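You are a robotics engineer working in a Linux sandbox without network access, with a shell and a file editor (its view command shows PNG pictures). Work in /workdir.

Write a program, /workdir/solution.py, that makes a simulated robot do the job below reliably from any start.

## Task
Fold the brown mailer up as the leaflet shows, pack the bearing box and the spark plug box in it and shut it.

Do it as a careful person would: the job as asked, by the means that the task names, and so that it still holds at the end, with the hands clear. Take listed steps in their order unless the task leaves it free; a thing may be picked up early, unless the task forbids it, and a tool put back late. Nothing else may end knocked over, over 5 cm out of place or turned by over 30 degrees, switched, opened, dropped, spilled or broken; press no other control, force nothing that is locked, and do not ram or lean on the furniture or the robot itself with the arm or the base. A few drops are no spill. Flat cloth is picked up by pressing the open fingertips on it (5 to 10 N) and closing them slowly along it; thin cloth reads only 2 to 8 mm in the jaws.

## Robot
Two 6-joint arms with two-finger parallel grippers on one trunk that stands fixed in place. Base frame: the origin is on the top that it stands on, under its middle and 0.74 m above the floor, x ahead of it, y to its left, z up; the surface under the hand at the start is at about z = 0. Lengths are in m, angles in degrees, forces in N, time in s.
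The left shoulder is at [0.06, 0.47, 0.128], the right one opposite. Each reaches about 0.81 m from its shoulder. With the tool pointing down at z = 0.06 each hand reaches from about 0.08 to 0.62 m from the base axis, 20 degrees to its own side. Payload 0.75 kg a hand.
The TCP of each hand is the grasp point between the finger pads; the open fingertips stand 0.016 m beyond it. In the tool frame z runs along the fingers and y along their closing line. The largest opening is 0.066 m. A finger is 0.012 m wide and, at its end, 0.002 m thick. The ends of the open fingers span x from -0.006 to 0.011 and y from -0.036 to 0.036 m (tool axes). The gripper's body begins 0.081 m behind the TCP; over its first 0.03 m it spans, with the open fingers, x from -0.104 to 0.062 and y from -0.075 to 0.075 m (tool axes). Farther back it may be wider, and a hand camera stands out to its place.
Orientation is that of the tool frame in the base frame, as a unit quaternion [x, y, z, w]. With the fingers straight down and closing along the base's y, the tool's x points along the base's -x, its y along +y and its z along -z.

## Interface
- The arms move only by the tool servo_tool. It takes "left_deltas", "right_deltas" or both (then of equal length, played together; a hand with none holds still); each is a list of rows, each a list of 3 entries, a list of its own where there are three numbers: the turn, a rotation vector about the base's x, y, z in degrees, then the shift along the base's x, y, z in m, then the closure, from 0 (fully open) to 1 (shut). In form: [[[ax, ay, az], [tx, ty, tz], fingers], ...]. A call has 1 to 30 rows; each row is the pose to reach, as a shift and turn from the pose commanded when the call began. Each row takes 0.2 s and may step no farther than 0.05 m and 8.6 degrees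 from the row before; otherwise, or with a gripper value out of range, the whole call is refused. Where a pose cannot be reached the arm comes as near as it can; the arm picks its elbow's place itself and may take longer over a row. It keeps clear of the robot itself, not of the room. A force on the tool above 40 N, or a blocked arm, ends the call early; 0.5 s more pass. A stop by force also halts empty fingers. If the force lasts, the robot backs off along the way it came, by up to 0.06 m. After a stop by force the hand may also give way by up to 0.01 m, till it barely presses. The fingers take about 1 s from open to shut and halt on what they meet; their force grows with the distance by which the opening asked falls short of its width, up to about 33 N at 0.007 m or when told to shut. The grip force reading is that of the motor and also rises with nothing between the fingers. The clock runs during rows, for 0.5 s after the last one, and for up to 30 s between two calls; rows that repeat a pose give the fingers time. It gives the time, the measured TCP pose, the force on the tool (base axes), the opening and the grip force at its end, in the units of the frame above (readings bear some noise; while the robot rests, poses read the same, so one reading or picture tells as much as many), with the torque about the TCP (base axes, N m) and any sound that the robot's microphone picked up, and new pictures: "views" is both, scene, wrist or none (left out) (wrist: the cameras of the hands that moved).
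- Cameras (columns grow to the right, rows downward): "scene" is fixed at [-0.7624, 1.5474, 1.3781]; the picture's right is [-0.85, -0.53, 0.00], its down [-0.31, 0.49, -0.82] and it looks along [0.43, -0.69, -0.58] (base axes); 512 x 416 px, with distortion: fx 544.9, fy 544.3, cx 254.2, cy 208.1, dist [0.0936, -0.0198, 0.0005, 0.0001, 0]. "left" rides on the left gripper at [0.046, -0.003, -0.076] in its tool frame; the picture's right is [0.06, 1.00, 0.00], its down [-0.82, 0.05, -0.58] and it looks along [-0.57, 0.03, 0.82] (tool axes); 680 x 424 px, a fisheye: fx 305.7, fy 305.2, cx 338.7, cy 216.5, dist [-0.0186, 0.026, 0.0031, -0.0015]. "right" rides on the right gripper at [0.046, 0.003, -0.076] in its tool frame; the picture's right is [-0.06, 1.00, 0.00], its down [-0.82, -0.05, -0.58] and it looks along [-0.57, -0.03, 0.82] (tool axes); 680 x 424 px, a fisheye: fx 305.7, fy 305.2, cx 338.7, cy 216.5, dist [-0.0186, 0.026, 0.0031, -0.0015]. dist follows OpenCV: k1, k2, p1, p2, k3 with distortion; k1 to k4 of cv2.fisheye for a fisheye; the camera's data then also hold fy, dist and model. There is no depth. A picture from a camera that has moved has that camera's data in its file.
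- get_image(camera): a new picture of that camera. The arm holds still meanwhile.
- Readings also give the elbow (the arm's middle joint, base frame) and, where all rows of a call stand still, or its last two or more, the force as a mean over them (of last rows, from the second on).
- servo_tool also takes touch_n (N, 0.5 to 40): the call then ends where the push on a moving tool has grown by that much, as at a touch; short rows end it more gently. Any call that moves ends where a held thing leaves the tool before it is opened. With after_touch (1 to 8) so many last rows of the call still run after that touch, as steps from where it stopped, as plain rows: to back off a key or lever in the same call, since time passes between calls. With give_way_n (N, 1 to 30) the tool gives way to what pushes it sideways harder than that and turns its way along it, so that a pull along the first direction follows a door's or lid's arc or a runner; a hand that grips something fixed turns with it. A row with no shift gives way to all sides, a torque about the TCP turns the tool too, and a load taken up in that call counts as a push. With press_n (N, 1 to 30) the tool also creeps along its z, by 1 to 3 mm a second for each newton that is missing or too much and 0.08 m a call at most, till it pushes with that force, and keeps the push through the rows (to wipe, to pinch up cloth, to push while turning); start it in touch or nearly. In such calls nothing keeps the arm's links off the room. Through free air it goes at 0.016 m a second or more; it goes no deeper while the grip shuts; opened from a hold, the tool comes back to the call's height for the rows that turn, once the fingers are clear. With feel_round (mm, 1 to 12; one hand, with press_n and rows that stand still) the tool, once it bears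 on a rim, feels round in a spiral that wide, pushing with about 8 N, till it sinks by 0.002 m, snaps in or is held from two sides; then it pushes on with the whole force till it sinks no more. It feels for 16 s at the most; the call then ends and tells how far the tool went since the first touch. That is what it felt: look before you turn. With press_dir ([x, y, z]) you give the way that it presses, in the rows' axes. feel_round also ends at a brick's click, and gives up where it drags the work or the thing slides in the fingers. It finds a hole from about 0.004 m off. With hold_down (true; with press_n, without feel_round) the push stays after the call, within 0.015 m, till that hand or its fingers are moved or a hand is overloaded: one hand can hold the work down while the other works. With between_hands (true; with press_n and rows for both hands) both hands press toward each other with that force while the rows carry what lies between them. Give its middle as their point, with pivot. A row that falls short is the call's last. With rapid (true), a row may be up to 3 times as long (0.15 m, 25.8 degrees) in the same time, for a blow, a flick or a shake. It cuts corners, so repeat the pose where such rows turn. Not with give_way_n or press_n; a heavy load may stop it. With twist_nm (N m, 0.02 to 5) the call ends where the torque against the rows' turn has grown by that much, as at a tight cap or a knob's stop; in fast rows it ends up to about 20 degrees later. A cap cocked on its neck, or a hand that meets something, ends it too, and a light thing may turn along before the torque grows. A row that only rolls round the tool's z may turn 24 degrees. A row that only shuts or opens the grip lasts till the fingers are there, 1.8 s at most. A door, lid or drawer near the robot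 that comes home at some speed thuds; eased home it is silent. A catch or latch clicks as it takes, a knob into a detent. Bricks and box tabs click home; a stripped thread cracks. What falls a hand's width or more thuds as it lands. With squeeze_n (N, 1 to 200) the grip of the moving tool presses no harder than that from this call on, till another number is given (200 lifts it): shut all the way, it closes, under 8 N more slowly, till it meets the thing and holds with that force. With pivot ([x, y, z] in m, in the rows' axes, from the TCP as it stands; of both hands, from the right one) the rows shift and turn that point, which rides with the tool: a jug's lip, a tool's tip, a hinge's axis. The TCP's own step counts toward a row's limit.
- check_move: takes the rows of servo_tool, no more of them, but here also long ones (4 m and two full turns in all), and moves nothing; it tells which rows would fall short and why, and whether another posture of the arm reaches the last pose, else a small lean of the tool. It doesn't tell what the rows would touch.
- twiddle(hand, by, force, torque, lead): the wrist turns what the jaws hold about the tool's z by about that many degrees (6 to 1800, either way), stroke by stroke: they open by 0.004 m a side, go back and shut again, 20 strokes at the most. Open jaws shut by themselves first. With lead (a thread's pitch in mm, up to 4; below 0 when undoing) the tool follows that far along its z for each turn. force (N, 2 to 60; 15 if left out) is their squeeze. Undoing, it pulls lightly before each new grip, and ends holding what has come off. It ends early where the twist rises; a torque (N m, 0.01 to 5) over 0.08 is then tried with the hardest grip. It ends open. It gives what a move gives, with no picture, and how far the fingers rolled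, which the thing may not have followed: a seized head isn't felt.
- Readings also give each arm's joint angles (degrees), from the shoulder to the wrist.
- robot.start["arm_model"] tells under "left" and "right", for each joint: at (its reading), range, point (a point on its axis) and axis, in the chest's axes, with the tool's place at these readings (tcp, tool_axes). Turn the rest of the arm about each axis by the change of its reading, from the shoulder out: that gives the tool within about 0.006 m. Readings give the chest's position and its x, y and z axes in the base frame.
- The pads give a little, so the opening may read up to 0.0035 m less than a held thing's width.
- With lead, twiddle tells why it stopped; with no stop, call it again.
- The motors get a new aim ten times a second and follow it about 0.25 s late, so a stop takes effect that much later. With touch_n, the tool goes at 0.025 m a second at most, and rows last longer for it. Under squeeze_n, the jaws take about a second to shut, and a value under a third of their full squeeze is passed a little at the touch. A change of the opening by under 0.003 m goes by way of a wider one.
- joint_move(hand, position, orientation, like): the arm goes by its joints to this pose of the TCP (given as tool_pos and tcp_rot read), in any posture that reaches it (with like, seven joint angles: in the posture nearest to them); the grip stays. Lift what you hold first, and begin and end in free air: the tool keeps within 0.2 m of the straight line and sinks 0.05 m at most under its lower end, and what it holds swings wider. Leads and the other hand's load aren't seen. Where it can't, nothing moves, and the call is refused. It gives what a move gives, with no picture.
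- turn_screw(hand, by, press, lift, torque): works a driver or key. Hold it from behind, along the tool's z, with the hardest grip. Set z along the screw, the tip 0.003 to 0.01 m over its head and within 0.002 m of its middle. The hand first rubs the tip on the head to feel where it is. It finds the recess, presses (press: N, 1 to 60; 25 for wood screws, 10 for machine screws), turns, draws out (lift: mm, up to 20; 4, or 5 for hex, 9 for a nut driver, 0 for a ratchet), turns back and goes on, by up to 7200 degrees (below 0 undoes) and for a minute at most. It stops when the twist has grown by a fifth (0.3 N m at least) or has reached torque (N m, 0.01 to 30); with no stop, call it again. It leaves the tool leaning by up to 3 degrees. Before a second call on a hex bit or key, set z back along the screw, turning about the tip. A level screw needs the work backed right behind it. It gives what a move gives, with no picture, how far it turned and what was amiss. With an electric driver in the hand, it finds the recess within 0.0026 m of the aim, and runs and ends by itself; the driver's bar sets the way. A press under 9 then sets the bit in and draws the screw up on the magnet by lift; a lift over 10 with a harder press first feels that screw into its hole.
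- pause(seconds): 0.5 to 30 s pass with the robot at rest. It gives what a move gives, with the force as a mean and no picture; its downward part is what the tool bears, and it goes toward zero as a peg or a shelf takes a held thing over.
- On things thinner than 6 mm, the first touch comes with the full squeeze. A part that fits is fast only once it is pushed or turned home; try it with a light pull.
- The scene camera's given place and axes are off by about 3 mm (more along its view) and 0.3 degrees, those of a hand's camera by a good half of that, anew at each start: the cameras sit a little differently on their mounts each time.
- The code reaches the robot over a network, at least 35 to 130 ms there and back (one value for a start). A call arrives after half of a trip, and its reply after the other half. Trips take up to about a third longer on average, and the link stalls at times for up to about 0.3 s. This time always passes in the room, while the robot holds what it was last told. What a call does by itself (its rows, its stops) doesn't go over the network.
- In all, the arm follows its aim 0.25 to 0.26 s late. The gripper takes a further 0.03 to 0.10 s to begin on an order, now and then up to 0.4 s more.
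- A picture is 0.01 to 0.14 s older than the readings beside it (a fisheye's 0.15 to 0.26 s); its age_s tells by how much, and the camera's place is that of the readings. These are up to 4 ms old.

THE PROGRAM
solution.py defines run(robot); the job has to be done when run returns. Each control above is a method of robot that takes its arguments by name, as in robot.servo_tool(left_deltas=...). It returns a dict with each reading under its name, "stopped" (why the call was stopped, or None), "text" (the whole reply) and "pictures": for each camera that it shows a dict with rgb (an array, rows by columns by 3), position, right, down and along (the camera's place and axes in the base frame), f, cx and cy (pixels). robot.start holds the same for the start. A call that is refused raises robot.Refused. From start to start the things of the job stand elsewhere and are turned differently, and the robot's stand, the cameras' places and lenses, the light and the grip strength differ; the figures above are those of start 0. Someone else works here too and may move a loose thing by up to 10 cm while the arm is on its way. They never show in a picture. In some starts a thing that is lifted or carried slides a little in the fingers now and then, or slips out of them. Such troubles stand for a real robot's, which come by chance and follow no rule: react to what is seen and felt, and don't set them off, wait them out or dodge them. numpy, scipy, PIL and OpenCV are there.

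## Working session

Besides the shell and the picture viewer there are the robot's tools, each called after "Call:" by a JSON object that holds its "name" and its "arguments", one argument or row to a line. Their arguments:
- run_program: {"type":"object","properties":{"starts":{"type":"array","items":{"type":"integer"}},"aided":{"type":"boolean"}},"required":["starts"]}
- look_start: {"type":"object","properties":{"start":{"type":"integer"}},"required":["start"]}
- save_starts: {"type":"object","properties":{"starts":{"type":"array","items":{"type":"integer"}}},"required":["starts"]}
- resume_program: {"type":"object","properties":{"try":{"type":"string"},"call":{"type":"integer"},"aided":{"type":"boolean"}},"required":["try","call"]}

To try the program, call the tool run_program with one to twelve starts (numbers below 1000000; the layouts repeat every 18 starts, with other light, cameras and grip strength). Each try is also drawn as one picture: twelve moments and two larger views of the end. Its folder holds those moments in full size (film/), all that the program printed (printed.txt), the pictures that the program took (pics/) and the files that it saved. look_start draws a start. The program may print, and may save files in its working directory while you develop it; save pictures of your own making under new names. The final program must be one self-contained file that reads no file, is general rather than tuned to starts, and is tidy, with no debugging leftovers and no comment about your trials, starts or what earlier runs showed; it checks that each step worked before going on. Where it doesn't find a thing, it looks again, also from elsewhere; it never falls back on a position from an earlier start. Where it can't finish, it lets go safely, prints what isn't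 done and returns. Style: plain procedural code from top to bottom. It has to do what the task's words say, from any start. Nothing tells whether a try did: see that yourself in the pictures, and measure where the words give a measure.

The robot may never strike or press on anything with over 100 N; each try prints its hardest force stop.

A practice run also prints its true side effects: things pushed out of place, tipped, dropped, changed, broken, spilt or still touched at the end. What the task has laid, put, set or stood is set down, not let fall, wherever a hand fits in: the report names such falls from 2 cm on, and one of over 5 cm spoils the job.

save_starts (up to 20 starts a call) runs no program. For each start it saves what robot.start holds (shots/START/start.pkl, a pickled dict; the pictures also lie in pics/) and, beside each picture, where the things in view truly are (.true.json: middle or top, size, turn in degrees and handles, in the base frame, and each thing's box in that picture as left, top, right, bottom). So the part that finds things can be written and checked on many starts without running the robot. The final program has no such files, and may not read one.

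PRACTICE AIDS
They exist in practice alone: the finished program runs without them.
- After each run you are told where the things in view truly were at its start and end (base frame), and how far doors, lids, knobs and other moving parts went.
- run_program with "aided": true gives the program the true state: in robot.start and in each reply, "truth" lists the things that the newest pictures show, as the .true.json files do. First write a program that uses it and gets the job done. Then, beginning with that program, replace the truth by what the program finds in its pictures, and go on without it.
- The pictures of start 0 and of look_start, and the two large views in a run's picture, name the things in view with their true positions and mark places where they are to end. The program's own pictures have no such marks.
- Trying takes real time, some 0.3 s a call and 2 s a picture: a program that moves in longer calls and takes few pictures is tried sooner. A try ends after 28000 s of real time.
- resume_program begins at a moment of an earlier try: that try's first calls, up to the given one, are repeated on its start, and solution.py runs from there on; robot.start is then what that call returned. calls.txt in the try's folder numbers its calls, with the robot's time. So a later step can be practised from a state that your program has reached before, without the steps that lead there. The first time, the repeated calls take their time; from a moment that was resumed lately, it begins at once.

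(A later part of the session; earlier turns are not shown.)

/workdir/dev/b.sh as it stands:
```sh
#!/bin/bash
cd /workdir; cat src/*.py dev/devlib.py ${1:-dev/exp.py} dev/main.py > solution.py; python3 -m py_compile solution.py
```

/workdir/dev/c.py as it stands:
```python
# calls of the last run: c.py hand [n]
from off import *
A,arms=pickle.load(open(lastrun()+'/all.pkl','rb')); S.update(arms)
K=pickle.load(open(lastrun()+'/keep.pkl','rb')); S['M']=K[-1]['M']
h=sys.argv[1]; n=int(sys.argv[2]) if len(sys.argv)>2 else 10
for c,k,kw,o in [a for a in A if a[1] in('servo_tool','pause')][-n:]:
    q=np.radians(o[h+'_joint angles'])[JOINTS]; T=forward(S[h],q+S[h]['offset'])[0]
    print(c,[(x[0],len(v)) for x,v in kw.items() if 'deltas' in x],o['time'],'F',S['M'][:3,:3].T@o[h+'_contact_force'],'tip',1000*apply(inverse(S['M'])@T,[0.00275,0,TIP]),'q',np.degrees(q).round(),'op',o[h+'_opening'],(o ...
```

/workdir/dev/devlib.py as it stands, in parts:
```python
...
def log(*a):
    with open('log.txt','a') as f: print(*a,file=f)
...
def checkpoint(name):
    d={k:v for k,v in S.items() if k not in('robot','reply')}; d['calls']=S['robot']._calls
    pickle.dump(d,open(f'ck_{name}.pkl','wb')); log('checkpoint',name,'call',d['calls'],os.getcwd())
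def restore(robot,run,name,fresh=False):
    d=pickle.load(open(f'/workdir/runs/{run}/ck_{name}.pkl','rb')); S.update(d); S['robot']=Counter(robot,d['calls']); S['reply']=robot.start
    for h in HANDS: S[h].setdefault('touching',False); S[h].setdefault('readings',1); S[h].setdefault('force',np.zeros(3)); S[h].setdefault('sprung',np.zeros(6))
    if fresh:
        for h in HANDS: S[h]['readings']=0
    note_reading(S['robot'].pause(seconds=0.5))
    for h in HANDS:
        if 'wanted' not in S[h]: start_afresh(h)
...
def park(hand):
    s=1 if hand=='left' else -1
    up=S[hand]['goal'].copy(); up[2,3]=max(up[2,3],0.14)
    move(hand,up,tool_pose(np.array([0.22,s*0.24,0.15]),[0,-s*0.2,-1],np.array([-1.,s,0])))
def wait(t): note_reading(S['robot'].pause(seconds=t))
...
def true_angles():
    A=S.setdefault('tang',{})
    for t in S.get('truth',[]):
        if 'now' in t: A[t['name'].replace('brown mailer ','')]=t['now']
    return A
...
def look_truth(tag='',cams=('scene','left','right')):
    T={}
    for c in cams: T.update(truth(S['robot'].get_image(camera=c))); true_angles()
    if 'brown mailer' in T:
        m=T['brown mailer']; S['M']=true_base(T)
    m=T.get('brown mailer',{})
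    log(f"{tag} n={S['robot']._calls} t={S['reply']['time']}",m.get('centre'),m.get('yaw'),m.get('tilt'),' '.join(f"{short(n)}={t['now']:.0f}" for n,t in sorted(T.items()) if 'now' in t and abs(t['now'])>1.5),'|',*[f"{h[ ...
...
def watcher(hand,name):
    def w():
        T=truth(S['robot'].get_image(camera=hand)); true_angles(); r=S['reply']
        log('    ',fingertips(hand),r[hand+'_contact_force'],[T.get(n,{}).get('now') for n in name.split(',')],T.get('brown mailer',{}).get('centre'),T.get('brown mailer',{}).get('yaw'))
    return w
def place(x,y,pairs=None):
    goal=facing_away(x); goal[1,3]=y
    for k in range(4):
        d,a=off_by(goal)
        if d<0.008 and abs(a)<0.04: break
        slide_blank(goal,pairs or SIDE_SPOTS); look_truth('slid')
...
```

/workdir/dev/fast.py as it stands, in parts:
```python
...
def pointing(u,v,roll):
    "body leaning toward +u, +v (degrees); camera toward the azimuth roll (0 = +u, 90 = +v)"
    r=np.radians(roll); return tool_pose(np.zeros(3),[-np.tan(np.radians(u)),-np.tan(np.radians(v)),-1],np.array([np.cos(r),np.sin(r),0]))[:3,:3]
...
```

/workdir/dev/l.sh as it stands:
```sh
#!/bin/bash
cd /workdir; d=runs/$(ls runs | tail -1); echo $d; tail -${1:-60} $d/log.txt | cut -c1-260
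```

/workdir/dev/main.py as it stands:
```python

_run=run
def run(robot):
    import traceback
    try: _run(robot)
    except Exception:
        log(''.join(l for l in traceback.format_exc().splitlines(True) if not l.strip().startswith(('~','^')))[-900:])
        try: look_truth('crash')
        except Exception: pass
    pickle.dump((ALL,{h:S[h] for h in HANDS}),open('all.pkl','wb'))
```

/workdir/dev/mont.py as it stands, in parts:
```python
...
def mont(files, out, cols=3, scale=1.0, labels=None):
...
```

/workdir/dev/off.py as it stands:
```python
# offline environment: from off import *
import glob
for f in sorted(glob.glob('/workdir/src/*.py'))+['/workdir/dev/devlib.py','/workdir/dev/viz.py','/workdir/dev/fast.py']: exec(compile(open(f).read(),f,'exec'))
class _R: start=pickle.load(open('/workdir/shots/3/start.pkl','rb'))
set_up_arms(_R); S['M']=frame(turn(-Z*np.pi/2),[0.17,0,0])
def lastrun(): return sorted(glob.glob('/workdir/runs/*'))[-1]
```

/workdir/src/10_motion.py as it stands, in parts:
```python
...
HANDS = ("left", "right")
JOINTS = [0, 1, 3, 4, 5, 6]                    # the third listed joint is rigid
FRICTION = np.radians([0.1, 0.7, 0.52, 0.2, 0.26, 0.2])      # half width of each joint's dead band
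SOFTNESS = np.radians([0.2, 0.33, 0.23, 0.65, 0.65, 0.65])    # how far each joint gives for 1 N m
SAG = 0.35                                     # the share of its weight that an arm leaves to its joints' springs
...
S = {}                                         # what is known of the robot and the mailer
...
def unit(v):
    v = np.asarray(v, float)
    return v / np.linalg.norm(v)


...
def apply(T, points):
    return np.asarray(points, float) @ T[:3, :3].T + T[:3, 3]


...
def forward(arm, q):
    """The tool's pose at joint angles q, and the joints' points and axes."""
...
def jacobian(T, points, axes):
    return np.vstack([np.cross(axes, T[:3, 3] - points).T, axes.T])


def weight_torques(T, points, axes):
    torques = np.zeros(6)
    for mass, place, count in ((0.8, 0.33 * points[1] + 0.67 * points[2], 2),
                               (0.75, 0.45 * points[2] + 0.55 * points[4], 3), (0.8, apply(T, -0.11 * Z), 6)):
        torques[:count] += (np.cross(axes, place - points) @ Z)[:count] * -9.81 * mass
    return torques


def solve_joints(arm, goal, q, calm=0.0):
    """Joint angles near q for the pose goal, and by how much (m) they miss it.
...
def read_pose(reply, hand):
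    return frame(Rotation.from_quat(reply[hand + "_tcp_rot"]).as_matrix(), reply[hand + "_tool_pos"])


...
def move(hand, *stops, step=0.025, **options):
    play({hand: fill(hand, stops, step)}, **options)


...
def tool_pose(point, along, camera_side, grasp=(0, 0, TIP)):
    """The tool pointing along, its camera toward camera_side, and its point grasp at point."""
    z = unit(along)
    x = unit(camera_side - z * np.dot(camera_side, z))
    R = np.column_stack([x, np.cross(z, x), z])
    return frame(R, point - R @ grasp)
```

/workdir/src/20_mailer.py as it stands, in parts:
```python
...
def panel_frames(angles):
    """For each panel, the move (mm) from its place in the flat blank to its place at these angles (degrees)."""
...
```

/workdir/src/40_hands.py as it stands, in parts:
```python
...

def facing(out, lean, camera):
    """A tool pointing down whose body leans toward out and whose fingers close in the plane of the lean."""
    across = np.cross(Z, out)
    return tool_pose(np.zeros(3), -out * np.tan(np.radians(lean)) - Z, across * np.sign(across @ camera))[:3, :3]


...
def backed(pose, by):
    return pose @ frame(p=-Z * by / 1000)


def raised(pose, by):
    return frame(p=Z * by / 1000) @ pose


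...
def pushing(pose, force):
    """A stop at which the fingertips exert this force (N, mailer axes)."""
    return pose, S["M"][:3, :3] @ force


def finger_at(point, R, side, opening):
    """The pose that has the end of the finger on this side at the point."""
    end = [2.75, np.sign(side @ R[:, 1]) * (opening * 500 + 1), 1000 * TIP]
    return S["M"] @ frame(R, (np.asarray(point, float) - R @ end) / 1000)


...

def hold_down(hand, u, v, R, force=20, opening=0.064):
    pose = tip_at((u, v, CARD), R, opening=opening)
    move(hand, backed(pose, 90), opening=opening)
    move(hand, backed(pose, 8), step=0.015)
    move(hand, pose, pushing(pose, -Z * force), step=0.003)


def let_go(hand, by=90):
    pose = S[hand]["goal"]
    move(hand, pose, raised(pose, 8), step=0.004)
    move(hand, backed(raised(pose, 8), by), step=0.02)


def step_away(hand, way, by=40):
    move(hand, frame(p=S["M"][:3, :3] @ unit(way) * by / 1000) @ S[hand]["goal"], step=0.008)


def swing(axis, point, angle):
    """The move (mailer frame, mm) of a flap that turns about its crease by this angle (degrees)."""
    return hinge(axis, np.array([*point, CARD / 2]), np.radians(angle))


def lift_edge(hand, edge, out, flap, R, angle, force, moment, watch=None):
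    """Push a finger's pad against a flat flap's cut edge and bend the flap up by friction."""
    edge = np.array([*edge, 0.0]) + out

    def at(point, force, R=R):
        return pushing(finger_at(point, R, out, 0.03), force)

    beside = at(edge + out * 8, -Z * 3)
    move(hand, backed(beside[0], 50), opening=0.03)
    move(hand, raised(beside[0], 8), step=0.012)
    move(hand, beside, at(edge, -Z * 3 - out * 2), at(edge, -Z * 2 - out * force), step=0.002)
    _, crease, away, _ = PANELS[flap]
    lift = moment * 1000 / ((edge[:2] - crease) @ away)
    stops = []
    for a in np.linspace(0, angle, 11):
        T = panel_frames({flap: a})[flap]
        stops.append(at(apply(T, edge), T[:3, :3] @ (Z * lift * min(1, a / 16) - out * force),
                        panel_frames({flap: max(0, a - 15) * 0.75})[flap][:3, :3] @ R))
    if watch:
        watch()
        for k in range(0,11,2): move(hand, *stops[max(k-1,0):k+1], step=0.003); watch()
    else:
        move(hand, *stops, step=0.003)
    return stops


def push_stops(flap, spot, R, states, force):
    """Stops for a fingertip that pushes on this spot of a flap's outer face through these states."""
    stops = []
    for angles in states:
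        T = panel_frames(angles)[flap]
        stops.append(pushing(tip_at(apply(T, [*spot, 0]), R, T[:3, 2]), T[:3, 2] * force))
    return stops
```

```bash
cd /workdir && python3 - <<'E'
import re
s=open('src/40_hands.py').read()
s=s.replace('''def facing(out''','''def pointing(right, back, camera):
    """A tool pointing down whose body leans to the mailer's right and back, its camera at a bearing from u (degrees)."""
    bearing = np.radians(camera)
    along = [-np.tan(np.radians(right)), -np.tan(np.radians(back)), -1]
    return tool_pose(np.zeros(3), along, np.array([np.cos(bearing), np.sin(bearing), 0]))[:3, :3]


def facing(out''')
s=s.replace("force=20, opening=0.064","force=20, opening=0.0")
s=s.replace("for k in range(0,11,2): move(hand, *stops[max(k-1,0):k+1], step=0.003); watch()","for k in range(0,11): move(hand, stops[k], step=0.003); watch()")
open('src/40_hands.py','w').write(s)
s=open('dev/fast.py').read()
s=re.sub(r'def pointing.*?\n(?=def search)','',s,flags=re.S); open('dev/fast.py','w').write(s)
E
cat > dev/exp.py <<'E'
def run(robot):
    restore(robot,'032_start7','a',True); look_truth('start')
    hold_down('left',8,13,pointing(-19,-27,268),20); look_truth('held'); log(S['reply']['left_contact_force']); checkpoint('h')
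    out=unit([0.33,0.944,0]); R=facing(out,18,X); W=watcher('right','right lid wing,lid,back wall')
    st=lift_edge('right',(95,217.5),out,'back wall',R,70,15,0.6,W); look_truth('up'); log(S['reply']['left_contact_force'])
    wait(8)
    move('right',*st[::-1][1:5],step=0.006); W()
    step_away('right',[1,1,1],50); look_truth('  free')
    let_go('left'); park('left'); park('right'); look_truth('parked'); checkpoint('b')
    if true_angles()['back wall']>10: place(0.215,0.05); checkpoint('c')
E
dev/b.sh
```

```text
(no output)
```

Call:
{"name": "resume_program", "arguments": {
  "try": "runs/032_start7",
  "call": 91,
  "aided": true
}}

```text
start 7: the program ran to its end; ended at 227 s after 53 calls; force stops 0; side effects: none; picture: runs/038_start7/film.png
truly, at the start (base frame, m): brown mailer middle [0.175, 0.055, 0.002], turned 107.0 degrees; bearing box middle [0.296, 0.347, 0.009], turned -43.0 degrees; brown mailer inside top [0.171, 0.053, 0.003], turned 107.0 degrees; spark plug box middle [0.167, -0.367, 0.011], turned 121.0 degrees; brown mailer left front ear middle [0.291, -0.03, 0.002], turned to -0.0 degrees (shut 90.0, open 0.0); brown mailer left wall top middle [0.222, -0.098, 0.002], turned to 0.0 degrees (shut 90.0, open 0.0); brown mailer left inner wall middle [0.232, -0.131, 0.002], turned to 0.0 degrees (shut 90.0, open 0.0); brown mailer left outer wall middle [0.211, -0.065, 0.002], turned to -0.0 degrees (shut 90.0, open 0.0); brown mailer right front ear middle [0.224, 0.19, 0.002], turned to -0.0 degrees (shut 90.0, open 0.0); brown mailer front wall middle [0.259, 0.08, 0.002], turned to 0.0 degrees (shut 90.0, open 0.0); brown mailer left back ear middle [0.126, -0.081, 0.002], turned to 0.0 degrees (shut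 90.0, open 0.0); brown mailer right wall top middle [0.128, 0.207, 0.002], turned to 0.0 degrees (shut 90.0, open 0.0); brown mailer right outer wall middle [0.138, 0.174, 0.002], turned to -0.0 degrees (shut 90.0, open 0.0); brown mailer right inner wall middle [0.118, 0.24, 0.002], turned to 0.0 degrees (shut 90.0, open 0.0); brown mailer back wall middle [0.09, 0.029, 0.002], turned to -0.0 degrees (shut 90.0, open 0.0); brown mailer left lid wing middle [0.038, -0.097, 0.002], turned to 0.0 degrees (shut 90.0, open 0.0)
truly, at the end (base frame, m): brown mailer middle [0.112, 0.052, 0.002], turned -92.0 degrees; bearing box middle [0.296, 0.347, 0.009], turned -43.0 degrees; brown mailer inside top [0.116, 0.052, 0.003], turned -92.0 degrees; spark plug box middle [0.167, -0.367, 0.011], turned 121.0 degrees; brown mailer left back ear middle [0.202, 0.164, 0.002], turned to 0.2 degrees (shut 90.0, open 0.0); brown mailer left inner wall middle [0.118, 0.246, 0.002], turned to 0.0 degrees (shut 90.0, open 0.0); brown mailer left wall top middle [0.117, 0.212, 0.002], turned to -0.0 degrees (shut 90.0, open 0.0); brown mailer left lid wing middle [0.29, 0.152, 0.004], turned to 1.1 degrees (shut 90.0, open 0.0); brown mailer left outer wall middle [0.116, 0.177, 0.002], turned to 0.0 degrees (shut 90.0, open 0.0); brown mailer right inner wall middle [0.106, -0.142, 0.002], turned to 0.1 degrees (shut 90.0, open 0.0); brown mailer right wall top middle [0.107, -0.108, 0.002], turned to -0.1 degrees (shut 90.0, open 0.0); brown mailer right back ear middle [0.195, -0.066, 0.002], turned to 0.2 degrees (shut 90.0, open 0.0); brown mailer right lid wing middle [0.284, -0.059, 0.004], turned to 1.3 degrees (shut 90.0, open 0.0); brown mailer back wall middle [0.2,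 0.049, 0.002], turned to -0.0 degrees (shut 90.0, open 0.0); brown mailer right outer wall middle [0.109, -0.073, 0.002], turned to 0.0 degrees (shut 90.0, open 0.0); brown mailer left front ear middle [0.029, 0.169, 0.002], turned to 0.0 degrees (shut 90.0, open 0.0)
truly, parts that move: brown mailer left front ear turns from 90 (shut) to 0 (open) degrees: -0 at the start, -0 to -0 on the way, 0 at the end; brown mailer left wall top turns from 90 (shut) to 0 (open) degrees: 0 at the start, 0 to 0 on the way, -0 at the end; brown mailer left inner wall turns from 90 (shut) to 0 (open) degrees: 0 at the start, 0 to 0 on the way, 0 at the end; brown mailer left outer wall turns from 90 (shut) to 0 (open) degrees: -0 at the start, -0 to -0 on the way, 0 at the end; brown mailer right front ear turns from 90 (shut) to 0 (open) degrees: -0 at the start, -0 to 0.3 on the way, 0.2 at the end; brown mailer front wall turns from 90 (shut) to 0 (open) degrees: 0 at the start, 0 to 0.1 on the way, 0.1 at the end; brown mailer left back ear turns from 90 (shut) to 0 (open) degrees: 0 at the start, 0 to 0.3 on the way, 0.2 at the end; brown mailer right wall top turns from 90 (shut) to 0 (open) degrees: 0 at the start, -0.1 to 0 on the way, -0.1 at the end
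```

```bash
cd /workdir && dev/l.sh
```

```text
runs/038_start7
start n=95 t=157.6 [0.113, 0.051, 0.002] -91.0 0  | l:[1.  1.  0.9] r:[ 0.7 -0.1 -3.1]
held n=101 t=165.6 [0.113, 0.051, 0.002] -91.0 0  | l:[-1.1  0.1 -2.1] r:[ 0.7  0.6 -2.2]
[1.0, 2.2, 17.9]
checkpoint h call 101 /workdir/runs/038_start7
     [ 94.2 202.1   2. ] [2.4, -11.0, 0.3] [0.2, -0.0, 0.0] [0.113, 0.052, 0.002] -92.0
     [ 93.7 202.3   3.4] [6.2, -6.6, -0.3] [0.3, -0.0, 0.4] [0.112, 0.052, 0.002] -92.0
     [ 94.3 201.4  16.9] [11.8, 0.5, -2.1] [1.9, 3.0, 3.2] [0.112, 0.052, 0.002] -92.0
     [ 94.1 197.9  37.4] [10.3, -1.6, -1.9] [2.4, 8.0, 7.4] [0.112, 0.052, 0.002] -92.0
     [ 93.7 192.2  53.8] [6.2, -8.1, -3.1] [2.7, 13.0, 10.7] [0.112, 0.052, 0.002] -92.0
     [ 85.1 166.2  64.8] [7.5, 10.8, 0.7] [1.3, 1.8, 0.0] [0.112, 0.052, 0.002] -92.0
     [ 86.9 156.   76.5] [-1.4, -4.0, -6.0] [1.3, 1.8, 0.0] [0.112, 0.052, 0.002] -92.0
     [ 87.  143.9  89. ] [7.2, 10.9, 0.3] [1.3, 1.8, 0.0] [0.112, 0.052, 0.002] -92.0
     [ 87.6 131.5  99.5] [3.0, 7.3, -0.6] [1.3, 1.8, 0.0] [0.112, 0.052, 0.002] -92.0
     [ 87.3 118.  107.6] [5.7, 10.7, 0.8] [1.3, 1.8, 0.0] [0.112, 0.052, 0.002] -92.0
     [ 89.1 102.4 115.1] [3.3, 10.5, 1.6] [1.3, 1.8, 0.0] [0.112, 0.052, 0.002] -92.0
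     [ 89.2  86.7 121.1] [1.7, 5.1, -1.5] [1.3, 1.8, 0.0] [0.112, 0.052, 0.002] -92.0
up n=130 t=200.2 [0.112, 0.052, 0.002] -92.0 0 lid=2 | l:[-2.4  0.3 -1.6] r:[-12.5   1.4 -26.4]
[-2.2, -0.8, 21.5]
     [ 83.4 146.2  95.8] [3.5, 10.3, 4.4] [1.3, 1.8, 0.0] [0.112, 0.052, 0.002] -92.0
  free n=137 t=215.7 [0.112, 0.052, 0.002] -92.0 0 lid=2 | l:[-2.1  0.5 -1.7] r:[-1.3  1.6 -6.2]
parked n=144 t=226.8 [0.112, 0.052, 0.002] -92.0 0 lid=2 | l:[-0.7 -0.1 -0.1] r:[0.5 0.7 0.5]
checkpoint b call 144 /workdir/runs/038_start7
```

```bash
cd /workdir && cat > dev/exp.py <<'E'
def run(robot):
    restore(robot,'038_start7','h'); look_truth('start',('scene',))
    out=unit([0.33,0.944,0]); R=facing(out,12,X); W=watcher('right','right lid wing,lid,back wall')
    st=lift_edge('right',(95,217.5),out,'back wall',R,45,19,0.46); W(); look_truth('up',('scene',)); log(S['reply']['left_contact_force'])
    wait(5); W()
    move('right',*st[::-1][1:7],step=0.006); W()
    step_away('right',[1,1,1],50); look_truth('  free')
    checkpoint('b')
E
sed -i 's/        move(hand, \*stops, step=0.003)/        move(hand, *stops, step=0.007)/' src/40_hands.py; dev/b.sh
```

```text
(no output)
```

Call:
{"name": "resume_program", "arguments": {
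  "try": "runs/038_start7",
  "call": 101,
  "aided": true
}}

```text
start 7: the program ran to its end; ended at 193 s after 16 calls; force stops 0; side effects: mailer is still touched; picture: runs/039_start7/film.png
truly, at the start (base frame, m): brown mailer middle [0.175, 0.055, 0.002], turned 107.0 degrees; bearing box middle [0.296, 0.347, 0.009], turned -43.0 degrees; brown mailer inside top [0.171, 0.053, 0.003], turned 107.0 degrees; spark plug box middle [0.167, -0.367, 0.011], turned 121.0 degrees; brown mailer left front ear middle [0.291, -0.03, 0.002], turned to -0.0 degrees (shut 90.0, open 0.0); brown mailer left wall top middle [0.222, -0.098, 0.002], turned to 0.0 degrees (shut 90.0, open 0.0); brown mailer left inner wall middle [0.232, -0.131, 0.002], turned to 0.0 degrees (shut 90.0, open 0.0); brown mailer left outer wall middle [0.211, -0.065, 0.002], turned to -0.0 degrees (shut 90.0, open 0.0); brown mailer right front ear middle [0.224, 0.19, 0.002], turned to -0.0 degrees (shut 90.0, open 0.0); brown mailer front wall middle [0.259, 0.08, 0.002], turned to 0.0 degrees (shut 90.0, open 0.0); brown mailer left back ear middle [0.126, -0.081, 0.002], turned to 0.0 degrees (shut 90.0, open 0.0); brown mailer right wall top middle [0.128, 0.207, 0.002], turned to 0.0 degrees (shut 90.0, open 0.0); brown mailer right outer wall middle [0.138, 0.174, 0.002], turned to -0.0 degrees (shut 90.0, open 0.0); brown mailer right inner wall middle [0.118, 0.24, 0.002], turned to 0.0 degrees (shut 90.0, open 0.0); brown mailer back wall middle [0.09, 0.029, 0.002], turned to -0.0 degrees (shut 90.0, open 0.0); brown mailer left lid wing middle [0.038, -0.097, 0.002], turned to 0.0 degrees (shut 90.0, open 0.0)
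truly, at the end (base frame, m): brown mailer middle [0.111, 0.052, 0.002], turned -92.0 degrees; bearing box middle [0.296, 0.347, 0.009], turned -43.0 degrees; brown mailer inside top [0.115, 0.052, 0.003], turned -92.0 degrees; spark plug box middle [0.167, -0.367, 0.011], turned 121.0 degrees; brown mailer back wall middle [0.2, 0.049, 0.002], turned to 0.0 degrees (shut 90.0, open 0.0); brown mailer front wall middle [0.024, 0.055, 0.002], turned to 0.1 degrees (shut 90.0, open 0.0); brown mailer right lid wing middle [0.283, -0.059, 0.004], turned to 0.9 degrees (shut 90.0, open 0.0); brown mailer right outer wall middle [0.107, -0.073, 0.002], turned to 0.1 degrees (shut 90.0, open 0.0); brown mailer left outer wall middle [0.116, 0.177, 0.002], turned to 0.3 degrees (shut 90.0, open 0.0); brown mailer right back ear middle [0.194, -0.065, 0.002], turned to 0.2 degrees (shut 90.0, open 0.0); brown mailer right front ear middle [0.021, -0.06, 0.002], turned to 0.2 degrees (shut 90.0, open 0.0); brown mailer tuck flap middle [0.368, 0.044, 0.008], turned to 0.2 degrees (shut 90.0, open 0.0); brown mailer left back ear middle [0.202, 0.164, 0.002], turned to 0.3 degrees (shut 90.0, open 0.0); brown mailer right wall top middle [0.106, -0.107, 0.002], turned to -0.2 degrees (shut 90.0, open 0.0); brown mailer left front ear middle [0.029, 0.17, 0.002], turned to 0.2 degrees (shut 90.0, open 0.0); brown mailer lid middle [0.286, 0.047, 0.004], turned to 2.4 degrees (shut 90.0, open 0.0)
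truly, parts that move: brown mailer left front ear turns from 90 (shut) to 0 (open) degrees: -0 at the start, -0 to 0.2 on the way, 0.2 at the end; brown mailer left wall top turns from 90 (shut) to 0 (open) degrees: 0 at the start, 0 to 0 on the way, -0 at the end; brown mailer left inner wall turns from 90 (shut) to 0 (open) degrees: 0 at the start, 0 to 0 on the way, 0 at the end; brown mailer left outer wall turns from 90 (shut) to 0 (open) degrees: -0 at the start, -0 to 0.3 on the way, 0.3 at the end; brown mailer right front ear turns from 90 (shut) to 0 (open) degrees: -0 at the start, -0 to 0.3 on the way, 0.2 at the end; brown mailer front wall turns from 90 (shut) to 0 (open) degrees: 0 at the start, 0 to 0.1 on the way, 0.1 at the end; brown mailer left back ear turns from 90 (shut) to 0 (open) degrees: 0 at the start, 0 to 0.3 on the way, 0.3 at the end; brown mailer right wall top turns from 90 (shut) to 0 (open) degrees: 0 at the start, -0.2 to 0 on the way, -0.2 at the end
```

```bash
cd /workdir && dev/l.sh; cd dev; python3 c.py right 8
```

```text
runs/039_start7
start n=103 t=166.9 [0.113, 0.051, 0.002] -91.0 0  | l:[-1.3 -0.2 -1.9] r:[ 0.6  0.6 -2.2]
     [ 87.5 136.5  86. ] [1.8, 5.4, -2.5] [0.9, 2.4, 0.0] [0.111, 0.052, 0.002] -92.0
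up n=109 t=180.7 [0.111, 0.052, 0.002] -92.0 0 lid=2 | l:[-2.5  0.8 -1.9] r:[-20.7   3.1 -26.5]
[-2.0, -0.6, 22.0]
     [ 85.9 140.2  87.1] [1.7, 5.0, -2.4] [0.9, 2.4, 0.0] [0.111, 0.052, 0.002] -92.0
     [ 80.  174.4  49.2] [-2.4, -1.9, 1.0] [0.9, 2.4, 0.0] [0.111, 0.052, 0.002] -92.0
  free n=117 t=193.2 [0.111, 0.052, 0.002] -92.0 0 lid=2 | l:[-2.5  0.9 -1.9] r:[-0.9 -0.3 -6.6]
checkpoint b call 117 /workdir/runs/039_start7
102 [] 166.9 F [-2.2  0.4 -1.3] tip [186.9  -3.4  59.7] q [ 79.  -9. 133.  11.  36.  36.] op 0.0 
104 [('r', 12)] 170.0 F [-4.   2.7  4. ] tip [ 91.9 224.3  54.7] q [ 50.  34.  69.  17.  80. -18.] op 0.03 
105 [('r', 6)] 171.7 F [ 7.1 -5.1  0.2] tip [ 90.6 214.9  14. ] q [ 51.  36.  74.  18.  73. -19.] op 0.03 
106 [('r', 16)] 175.5 F [-2.4 15.9  1.9] tip [ 89.7 205.8   0.5] q [ 52.  37.  76.  18.  71. -18.] op 0.0318 
107 [('r', 23)] 180.7 F [-5.5  1.6 -2.5] tip [ 86.1 140.   85.8] q [68. 20. 86. -1. 69.  2.] op 0.03 
110 [] 186.4 F [-5.1  1.5 -2.4] tip [ 85.9 140.1  87.2] q [68. 20. 86. -1. 69.  2.] op 0.03 
112 [('r', 18)] 190.7 F [ 2.  -2.3  1. ] tip [ 80.1 174.5  49.1] q [ 56.  32.  75.  18.  76. -15.] op 0.03 
114 [('r', 9)] 193.2 F [-0.5  0.2 -4.8] tip [117.  227.3  74.9] q [ 49.  29.  74.  16.  80. -19.] op 0.03 
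```

```bash
cd /workdir && cat > dev/exp.py <<'E'
def run(robot):
    restore(robot,'038_start7','h'); look_truth('start',('scene',))
    out=unit([0.33,0.944,0]); R=facing(out,18,X); W=watcher('right','right lid wing,lid,back wall')
    edge=np.array([95,217.5,0])+out; N=16
    def at(point,force,R=R): return pushing(finger_at(point,R,out,0.03),force)
    beside=at(edge+out*8,-Z*3)
    move('right',backed(beside[0],50),opening=0.03); move('right',raised(beside[0],8),step=0.012)
    move('right',beside,at(edge,-Z*3-out*2),at(edge,-Z*2-out*N),step=0.002); W()
    def st(a):
        T=panel_frames({'back wall':a})['back wall']
        return at(apply(T,edge),T[:3,:3]@(Z*3*min(1,a/16)-out*N),panel_frames({'back wall':a*0.9})['back wall'][:3,:3]@R)
    move('right',*[st(a) for a in (0,5,10,15,18)],step=0.004); W()
    for a in np.arange(19.5,40,1.5):
        move('right',st(a),step=0.003); W()
        if true_angles()['lid']<4: break
E
dev/b.sh
```

```text
(no output)
```

Call:
{"name": "resume_program", "arguments": {
  "try": "runs/038_start7",
  "call": 101,
  "aided": true
}}

```text
start 7: the program ran to its end; ended at 177 s after 10 calls; force stops 1, the hardest at 40 N; side effects: none; picture: runs/040_start7/film.png
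truly, at the start (base frame, m): brown mailer middle [0.175, 0.055, 0.002], turned 107.0 degrees; bearing box middle [0.296, 0.347, 0.009], turned -43.0 degrees; brown mailer inside top [0.171, 0.053, 0.003], turned 107.0 degrees; spark plug box middle [0.167, -0.367, 0.011], turned 121.0 degrees; brown mailer left front ear middle [0.291, -0.03, 0.002], turned to -0.0 degrees (shut 90.0, open 0.0); brown mailer left wall top middle [0.222, -0.098, 0.002], turned to 0.0 degrees (shut 90.0, open 0.0); brown mailer left inner wall middle [0.232, -0.131, 0.002], turned to 0.0 degrees (shut 90.0, open 0.0); brown mailer left outer wall middle [0.211, -0.065, 0.002], turned to -0.0 degrees (shut 90.0, open 0.0); brown mailer right front ear middle [0.224, 0.19, 0.002], turned to -0.0 degrees (shut 90.0, open 0.0); brown mailer front wall middle [0.259, 0.08, 0.002], turned to 0.0 degrees (shut 90.0, open 0.0); brown mailer left back ear middle [0.126, -0.081, 0.002], turned to 0.0 degrees (shut 90.0, open 0.0); brown mailer right wall top middle [0.128, 0.207, 0.002], turned to 0.0 degrees (shut 90.0, open 0.0); brown mailer right outer wall middle [0.138, 0.174, 0.002], turned to -0.0 degrees (shut 90.0, open 0.0); brown mailer right inner wall middle [0.118, 0.24, 0.002], turned to 0.0 degrees (shut 90.0, open 0.0); brown mailer back wall middle [0.09, 0.029, 0.002], turned to -0.0 degrees (shut 90.0, open 0.0); brown mailer left lid wing middle [0.038, -0.097, 0.002], turned to 0.0 degrees (shut 90.0, open 0.0)
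truly, at the end (base frame, m): brown mailer middle [0.111, 0.053, 0.002], turned -92.0 degrees; bearing box middle [0.296, 0.347, 0.009], turned -43.0 degrees; brown mailer inside top [0.115, 0.053, 0.003], turned -92.0 degrees; spark plug box middle [0.167, -0.367, 0.011], turned 121.0 degrees; brown mailer right lid wing middle [0.282, -0.059, 0.002], turned to 0.2 degrees (shut 90.0, open 0.0); brown mailer back wall middle [0.199, 0.05, 0.002], turned to 0.0 degrees (shut 90.0, open 0.0); brown mailer front wall middle [0.024, 0.056, 0.002], turned to 0.1 degrees (shut 90.0, open 0.0); brown mailer lid middle [0.286, 0.046, 0.002], turned to 0.2 degrees (shut 90.0, open 0.0); brown mailer tuck flap middle [0.368, 0.043, 0.002], turned to 0.3 degrees (shut 90.0, open 0.0); brown mailer right outer wall middle [0.106, -0.072, 0.002], turned to 0.1 degrees (shut 90.0, open 0.0); brown mailer right back ear middle [0.193, -0.065, 0.002], turned to 0.2 degrees (shut 90.0, open 0.0); brown mailer left outer wall middle [0.116, 0.178, 0.002], turned to 0.1 degrees (shut 90.0, open 0.0); brown mailer right front ear middle [0.02, -0.058, 0.002], turned to 0.3 degrees (shut 90.0, open 0.0); brown mailer left back ear middle [0.202, 0.165, 0.002], turned to 0.3 degrees (shut 90.0, open 0.0); brown mailer right wall top middle [0.105, -0.107, 0.002], turned to -0.1 degrees (shut 90.0, open 0.0); brown mailer left front ear middle [0.029, 0.171, 0.002], turned to 0.1 degrees (shut 90.0, open 0.0)
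truly, parts that move: brown mailer left front ear turns from 90 (shut) to 0 (open) degrees: -0 at the start, -0 to 0.1 on the way, 0.1 at the end; brown mailer left wall top turns from 90 (shut) to 0 (open) degrees: 0 at the start, 0 to 0 on the way, -0 at the end; brown mailer left inner wall turns from 90 (shut) to 0 (open) degrees: 0 at the start, 0 to 0 on the way, 0 at the end; brown mailer left outer wall turns from 90 (shut) to 0 (open) degrees: -0 at the start, -0 to 0.1 on the way, 0.1 at the end; brown mailer right front ear turns from 90 (shut) to 0 (open) degrees: -0 at the start, -0 to 0.3 on the way, 0.3 at the end; brown mailer front wall turns from 90 (shut) to 0 (open) degrees: 0 at the start, 0 to 0.1 on the way, 0.1 at the end; brown mailer left back ear turns from 90 (shut) to 0 (open) degrees: 0 at the start, 0 to 0.3 on the way, 0.3 at the end; brown mailer right wall top turns from 90 (shut) to 0 (open) degrees: 0 at the start, -0.2 to 0 on the way, -0.1 at the end
```

```bash
cd /workdir && dev/l.sh; d=runs/$(ls runs | tail -1); python3 - $d <<'E'
import sys,glob,cv2,numpy as np
sys.path.insert(0,'dev'); from mont import mont
F=sorted(glob.glob(sys.argv[1]+'/pics/*right.png')); F=F[-8:] if len(F)<8 else [F[-k] for k in (8,6,5,4,3,2,1)]
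mont([cv2.resize(cv2.imread(f)[90:250,220:420],None,fx=2,fy=2,interpolation=cv2.INTER_CUBIC) for f in F],'view/a.png',4,1,[f[-13:] for f in F])
E
```

```text
runs/040_start7
start n=103 t=166.9 [0.113, 0.051, 0.002] -91.0 0  | l:[-1.4 -0.2 -1.9] r:[ 0.6  0.5 -2.1]
     [ 93.4 202.3   2. ] [2.0, -11.3, -1.7] [0.1, -0.0, 0.1] [0.112, 0.052, 0.002] -92.0
Traceback (most recent call last):
  File "solution.py", line 597, in run
    try: _run(robot)
  File "solution.py", line 589, in run
    move('right',*[st(a) for a in (0,5,10,15,18)],step=0.004); W()
  File "solution.py", line 223, in move
    play({hand: fill(hand, stops, step)}, **options)
  File "solution.py", line 204, in play
    raise Failed(reply["stopped"] or short[0])
<run_path>.Failed: stopped in row 5 (left hand): the force on the tool passed its limit at 40 N (the readings are from after the stop); the commanded pose is now the measured one

crash n=111 t=177.1 [0.111, 0.053, 0.002] -92.0 0  | l:[-2.9 -1.  -0.7] r:[0. 0. 0.]
```

View /workdir/view/a.png

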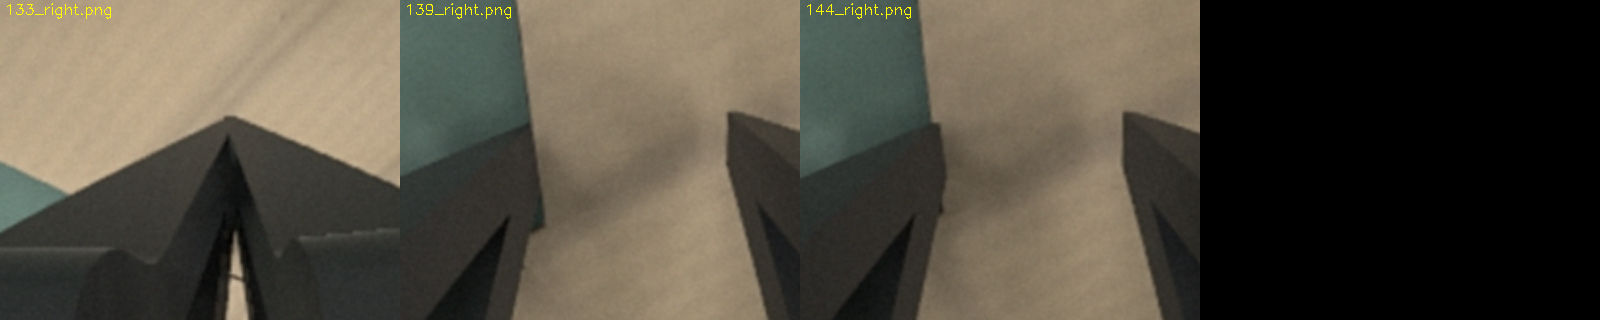

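```bash
cd /workdir/dev && cat > t13.py <<'E'
from off import *
np.set_printoptions(precision=2)
for run in sys.argv[1:]:
    A,arms=pickle.load(open(glob.glob(f'/workdir/runs/{run}*')[0]+'/all.pkl','rb')); S.update(arms); print(run)
    for c,k,kw,o in A:
        if k!='servo_tool' or o['stopped']: continue
        for h in HANDS:
            if h+'_deltas' not in kw: continue
            q=np.radians(o[h+'_joint angles'])[JOINTS]; q=(q+solve_joints(S[h],read_pose(o,h),q)[0])/2; T,pts,ax=forward(S[h],q)
            tau=-jacobian(T,pts,ax).T@np.r_[o[h+'_contact_force'],o[h+'_wrist_torque']]
            lag=o['aims'][h]-q+SOFTNESS*SAG*weight_torques(T,pts,ax)
            print(c,h[0],'lag/soft',lag/SOFTNESS,'tau',tau,'F',np.round(o[h+'_contact_force']))
E
python3 t13.py 038 | head -20; python3 t13.py 040
```

```text
038
96 l lag/soft [-1.37 -0.16 -1.93  0.36 -0.23 -1.13] tau [ 0.69 -0.08 -1.26 -0.24 -0.77 -0.04] F [1. 4. 0.]
97 l lag/soft [-0.36  0.24  0.23 -0.37 -0.33  0.18] tau [-0.55 -0.16 -0.71 -0.31 -0.24 -0.  ] F [-2.  2.  0.]
98 l lag/soft [-0.47  7.85  4.79  1.72  0.42 -0.37] tau [ 0.31  7.8   4.51  1.22 -0.14 -0.09] F [ 1.  2. 18.]
102 r lag/soft [ 0.23  0.58  0.07 -0.15 -0.1   0.74] tau [-1.02 -0.73 -3.02  0.33 -2.19  0.04] F [-8. -9. -1.]
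103 r lag/soft [ 0.45  1.   -1.77 -0.37  0.25  0.51] tau [-0.87 -1.52 -3.66  0.32 -2.07  0.  ] F [-8. -9. -2.]
104 r lag/soft [ 8.4   1.34 -0.8   2.2   0.77  0.17] tau [ 3.94 -0.16 -1.59  2.12 -0.76  0.05] F [  2. -11.   0.]
106 r lag/soft [ 8.41  0.4  -0.22  2.27  0.41  0.47] tau [ 4.35 -0.19 -0.33  2.05  0.1  -0.01] F [ 6. -7. -0.]
108 r lag/soft [ 8.79 -1.94  0.04  2.25  0.62  0.23] tau [ 4.97 -0.12  1.98  1.92  2.11 -0.  ] F [12.  0. -2.]
110 r lag/soft [ 8.87 -1.19 -1.03  2.2   0.84  0.22] tau [ 4.91 -0.33  1.22  1.95  1.57 -0.03] F [10. -2. -2.]
112 r lag/soft [ 9.32 -1.03 -0.93  1.87  0.97  0.45] tau [ 4.74 -1.23 -1.16  2.16  0.11  0.04] F [ 6. -8. -3.]
114 r lag/soft [-0.14 -2.86  0.23  0.17  0.34 -0.09] tau [ 0.81  0.6   3.57 -0.09  2.39  0.02] F [ 8. 11.  1.]
116 r lag/soft [ 0.64 -2.7  -1.05 -0.37  0.38  0.65] tau [ 0.28 -2.64 -2.6   0.35 -0.52  0.01] F [-1. -4. -6.]
118 r lag/soft [-0.33 -2.49 -0.6  -0.11  0.23  0.33] tau [ 0.96 -0.03  3.27  0.1   2.22 -0.  ] F [ 7. 11.  0.]
120 r lag/soft [-0.21 -2.12 -1.11 -0.1   0.47 -0.04] tau [ 0.   -0.39  1.8   0.04  1.39 -0.01] F [ 3.  7. -1.]
122 r lag/soft [-0.12 -2.86  0.1  -0.03  0.32  0.04] tau [ 0.74 -0.03  3.1   0.35  1.96 -0.02] F [ 6. 11.  1.]
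124 r lag/soft [-0.15 -2.31 -0.75 -0.12  0.13  0.17] tau [-0.02  0.31  3.13  0.16  1.83 -0.04] F [ 3. 10.  2.]
126 r lag/soft [ 0.22 -2.34 -0.06 -0.26  0.01  0.28] tau [-0.01 -0.56  1.1   0.05  1.16  0.02] F [ 2.  5. -2.]
132 r lag/soft [-0.92 -0.56  0.7  -0.12  0.19  0.48] tau [-0.49  1.79  3.87 -0.45  1.82 -0.02] F [ 4. 10.  4.]
134 r lag/soft [-1.49 -2.59  0.52  0.18  0.02  0.38] tau [ 0.15 -0.23  1.44  0.02  1.12 -0.03] F [3. 5. 0.]
040
104 r lag/soft [-0.21  0.51 -0.69  0.17  0.12  0.51] tau [-0.86 -2.1  -5.31  0.76 -3.31  0.04] F [-12. -15.  -3.]
105 r lag/soft [ 0.64  0.49 -0.18 -0.1  -0.01  0.58] tau [ 0.68  1.11  1.88 -0.26  0.77  0.  ] F [4. 4. 2.]
106 r lag/soft [ 9.3   1.17 -0.39  1.91  0.96  0.48] tau [ 3.92 -1.13 -2.19  1.99 -0.75  0.03] F [  2. -11.  -2.]
```

```bash
cd /workdir && sed -i 's/SOFTNESS = np.radians(\[0.2, 0.33/SOFTNESS = np.radians([0.37, 0.33/' src/10_motion.py && python3 - <<'E'
s=open('src/40_hands.py').read()
i=s.index('def swing(axis'); j=s.index('def push_stops')
s=s[:i]+'''def lift_edge(hand, flap, edge, out, camera, angle, push=15, lift=4):
    """Push a finger's pad against a flat flap's cut edge, bend the flap up by friction and ease it back."""
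    R = facing(out, 15, camera)

    def at(a, beyond, force):
        T = panel_frames({flap: a})[flap]
        turned = panel_frames({flap: 0.5 * a})[flap][:3, :3] @ R
        return pushing(finger_at(apply(T, [*edge, 0] + out * (beyond + 1)), turned, out, 0.03), T[:3, :3] @ force)

    beside = at(0, 8, -Z * 2)
    move(hand, backed(beside[0], 50), opening=0.03)
    move(hand, raised(beside[0], 7), step=0.012)
    move(hand, beside, at(0, 0, -Z * 2 - out * 2), at(0, 0, -Z * 2 - out * push), step=0.002)
    S.get('watch',int)()
    stops = [at(a, 0, Z * lift * min(1, a / 16) - out * push) for a in np.linspace(0, angle, 9)]
    move(hand, *stops, step=0.003, rest=8)
    S.get('watch',int)()
    move(hand, at(0.7 * angle, 0, Z * lift / 2 - out * push), at(0.45 * angle, 0, -out * push / 2),
         at(0.45 * angle, 12, np.zeros(3)), step=0.004)


'''+s[j:]
open('src/40_hands.py','w').write(s)
E
cat > dev/exp.py <<'E'
def run(robot):
    restore(robot,'032_start7','a',True); look_truth('start',('scene',))
    hold_down('left',8,13,pointing(-19,-27,268),17); checkpoint('h')
    out=unit([0.33,0.944,0]); S['watch']=W=watcher('right','right lid wing,lid,back wall')
    lift_edge('right','lid',(98,216.5),out,X,40,14,2); W(); del S['watch']; checkpoint('b')
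    a=true_angles()['lid']
    if a>5:
        R=facing(out,40,X); spot=np.array([100,216,0])-out*24
        def at(w,l,f,d=0):
            T=panel_frames({'back wall':w,'lid':l})['lid']; return pushing(finger_at(apply(T,spot+out*d),R,out,0.064),T[:3,2]*f)
        move('right',raised(at(0,0,0,45)[0],4),opening=0.064,step=0.01); W()
        move('right',at(0,1,0,30),at(0,1,0,0),step=0.004); W()
        for w in (0,15,30,45,60,70):
            move('right',at(w,a+8,3),step=0.006); W()
        wait(5); move('right',at(50,a+4,1),at(30,a,0),step=0.008); step_away('right',out-Z*0.3,40); look_truth('free')
    let_go('left'); park('left'); park('right'); look_truth('parked'); checkpoint('c')
E
dev/b.sh
```

```text
(no output)
```

Call:
{"name": "resume_program", "arguments": {
  "try": "runs/032_start7",
  "call": 91,
  "aided": true
}}

```text
start 7: the program ran to its end; ended at 227 s after 43 calls; force stops 0; side effects: none; picture: runs/041_start7/film.png
truly, at the start (base frame, m): brown mailer middle [0.175, 0.055, 0.002], turned 107.0 degrees; bearing box middle [0.296, 0.347, 0.009], turned -43.0 degrees; brown mailer inside top [0.171, 0.053, 0.003], turned 107.0 degrees; spark plug box middle [0.167, -0.367, 0.011], turned 121.0 degrees; brown mailer left front ear middle [0.291, -0.03, 0.002], turned to -0.0 degrees (shut 90.0, open 0.0); brown mailer left wall top middle [0.222, -0.098, 0.002], turned to 0.0 degrees (shut 90.0, open 0.0); brown mailer left inner wall middle [0.232, -0.131, 0.002], turned to 0.0 degrees (shut 90.0, open 0.0); brown mailer left outer wall middle [0.211, -0.065, 0.002], turned to -0.0 degrees (shut 90.0, open 0.0); brown mailer right front ear middle [0.224, 0.19, 0.002], turned to -0.0 degrees (shut 90.0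, open 0.0); brown mailer front wall middle [0.259, 0.08, 0.002], turned to 0.0 degrees (shut 90.0, open 0.0); brown mailer left back ear middle [0.126, -0.081, 0.002], turned to 0.0 degrees (shut 90.0, open 0.0); brown mailer right wall top middle [0.128, 0.207, 0.002], turned to 0.0 degrees (shut 90.0, open 0.0); brown mailer right outer wall middle [0.138, 0.174, 0.002], turned to -0.0 degrees (shut 90.0, open 0.0); brown mailer right inner wall middle [0.118, 0.24, 0.002], turned to 0.0 degrees (shut 90.0, open 0.0); brown mailer back wall middle [0.09, 0.029, 0.002], turned to -0.0 degrees (shut 90.0, open 0.0); brown mailer left lid wing middle [0.038, -0.097, 0.002], turned to 0.0 degrees (shut 90.0, open 0.0)
truly, at the end (base frame, m): brown mailer middle [0.111, 0.052, 0.002], turned -92.0 degrees; bearing box middle [0.296, 0.347, 0.009], turned -43.0 degrees; brown mailer inside top [0.115, 0.052, 0.003], turned -92.0 degrees; spark plug box middle [0.167, -0.367, 0.011], turned 121.0 degrees; brown mailer left lid wing middle [0.265, 0.151, 0.073], turned to 0.3 degrees (shut 90.0, open 0.0); brown mailer left back ear middle [0.198, 0.164, 0.017], turned to 0.3 degrees (shut 90.0, open 0.0); brown mailer left inner wall middle [0.119, 0.246, 0.002], turned to 0.0 degrees (shut 90.0, open 0.0); brown mailer left wall top middle [0.118, 0.212, 0.002], turned to -0.0 degrees (shut 90.0, open 0.0); brown mailer left outer wall middle [0.116, 0.177, 0.002], turned to 0.3 degrees (shut 90.0, open 0.0); brown mailer right lid wing middle [0.255, -0.059, 0.073], turned to 1.4 degrees (shut 90.0, open 0.0); brown mailer lid middle [0.26, 0.046, 0.073], turned to 13.7 degrees (shut 90.0, open 0.0); brown mailer right inner wall middle [0.102, -0.142, 0.002], turned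 to 0.1 degrees (shut 90.0, open 0.0); brown mailer tuck flap middle [0.319, 0.043, 0.131], turned to -0.6 degrees (shut 90.0, open 0.0); brown mailer right back ear middle [0.188, -0.066, 0.017], turned to 0.2 degrees (shut 90.0, open 0.0); brown mailer right wall top middle [0.104, -0.107, 0.002], turned to -0.2 degrees (shut 90.0, open 0.0); brown mailer back wall middle [0.194, 0.049, 0.018], turned to 31.1 degrees (shut 90.0, open 0.0)
truly, parts that move: brown mailer left front ear turns from 90 (shut) to 0 (open) degrees: -0 at the start, -0 to 0.2 on the way, 0.2 at the end; brown mailer left wall top turns from 90 (shut) to 0 (open) degrees: 0 at the start, 0 to 0 on the way, -0 at the end; brown mailer left inner wall turns from 90 (shut) to 0 (open) degrees: 0 at the start, 0 to 0 on the way, 0 at the end; brown mailer left outer wall turns from 90 (shut) to 0 (open) degrees: -0 at the start, -0 to 0.3 on the way, 0.3 at the end; brown mailer right front ear turns from 90 (shut) to 0 (open) degrees: -0 at the start, -0 to 0.3 on the way, 0.2 at the end; brown mailer front wall turns from 90 (shut) to 0 (open) degrees: 0 at the start, 0 to 0.1 on the way, 0.1 at the end; brown mailer left back ear turns from 90 (shut) to 0 (open) degrees: 0 at the start, 0 to 0.4 on the way, 0.3 at the end; brown mailer right wall top turns from 90 (shut) to 0 (open) degrees: 0 at the start, -0.2 to 0 on the way, -0.2 at the end
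```

```bash
cd /workdir && dev/l.sh; cd dev; python3 t13.py $(ls ../runs | tail -1 | cut -c1-3) | head -9
```

```text
runs/041_start7
start n=93 t=157.7 [0.113, 0.051, 0.002] -91.0 0  | l:[1.  1.  0.9] r:[ 0.7 -0.1 -3.1]
checkpoint h call 96 /workdir/runs/041_start7
     [ 95.4 200.8   1.2] [18.2, 1.4, 5.0] [-0.1, -0.1, 0.1] [0.112, 0.052, 0.002] -92.0
     [ 97.8 180.5  50.3] [13.3, -1.3, 3.3] [4.1, 32.3, 0.0] [0.11, 0.052, 0.002] -93.0
     [ 96.9 208.9  36.9] [4.5, 7.6, 2.9] [0.9, 9.4, 0.0] [0.11, 0.052, 0.002] -93.0
checkpoint b call 105 /workdir/runs/041_start7
     [ 98.3 211.3  26.5] [-5.1, -5.1, 1.4] [0.9, 9.4, 0.0] [0.11, 0.052, 0.002] -93.0
     [ 87.1 175.8  18.4] [19.5, 12.8, 1.1] [0.9, 9.5, 0.0] [0.11, 0.052, 0.002] -93.0
     [ 86.9 169.   38.5] [13.0, 6.1, -1.1] [5.1, 15.7, 3.6] [0.11, 0.052, 0.002] -93.0
     [ 85.8 156.1  70.7] [6.5, 2.4, -5.6] [8.7, 22.0, 12.0] [0.11, 0.052, 0.002] -93.0
     [ 83.9 136.8 101.1] [-1.5, -3.7, -7.8] [5.3, 28.0, 22.8] [0.11, 0.052, 0.002] -92.0
     [ 83.8 111.8 126.5] [8.5, 8.2, -1.8] [5.1, 28.1, 38.0] [0.11, 0.052, 0.002] -92.0
     [ 83.2  80.8 144.3] [5.1, 5.5, -1.4] [5.1, 28.0, 53.2] [0.11, 0.052, 0.002] -92.0
     [ 83.7  58.4 150.5] [9.4, 8.1, 0.5] [5.1, 27.6, 63.5] [0.11, 0.052, 0.002] -92.0
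free n=127 t=215.2 [0.11, 0.052, 0.002] -93.0 0 bw=31 lid=14 | l:[-4.1  0.3 -1.7] r:[-0.4  0.4  3.2]
parked n=134 t=226.3 [0.111, 0.052, 0.002] -92.0 0 bw=31 lid=14 | l:[-1.5 -1.   0.1] r:[ 1.9 -0.1  2. ]
checkpoint c call 134 /workdir/runs/041_start7
041
94 l lag/soft [-0.7  -0.09 -1.59 -0.08 -0.34 -0.62] tau [ 0.94 -0.44 -2.57 -0.46 -1.19 -0.01] F [ 2.  7. -1.]
95 l lag/soft [ 0.06  0.23  0.72 -1.21 -0.45  1.1 ] tau [-0.56 -0.01 -0.85 -0.39 -0.48 -0.04] F [-2.  3.  1.]
96 l lag/soft [-0.49  6.77  3.2   2.24  0.72 -1.06] tau [-0.23  8.27  5.96  1.32  0.47 -0.15] F [ 0. -2. 18.]
97 r lag/soft [-0.21  1.06 -1.2  -0.06  0.04  0.49] tau [-1.26 -2.05 -5.58  0.4  -3.49 -0.01] F [-13. -15.  -3.]
98 r lag/soft [ 0.12  0.31 -0.03 -0.06 -0.12  0.53] tau [ 0.68  1.26  2.29 -0.28  1.05 -0.02] F [5. 5. 2.]
99 r lag/soft [6.8  0.84 0.54 2.38 0.68 0.32] tau [ 7.31  3.29  4.7   2.02  2.28 -0.09] F [18.  1.  5.]
101 r lag/soft [ 7.65 -3.44  2.92  2.33  0.37  1.14] tau [ 7.7   1.65  6.75  2.52  4.41 -0.05] F [24. 10.  1.]
102 r lag/soft [ 6.41  0.39 -0.55  2.75  0.72  0.04] tau [ 5.95  1.83  2.6   2.28  1.14 -0.07] F [13. -1.  3.]
```

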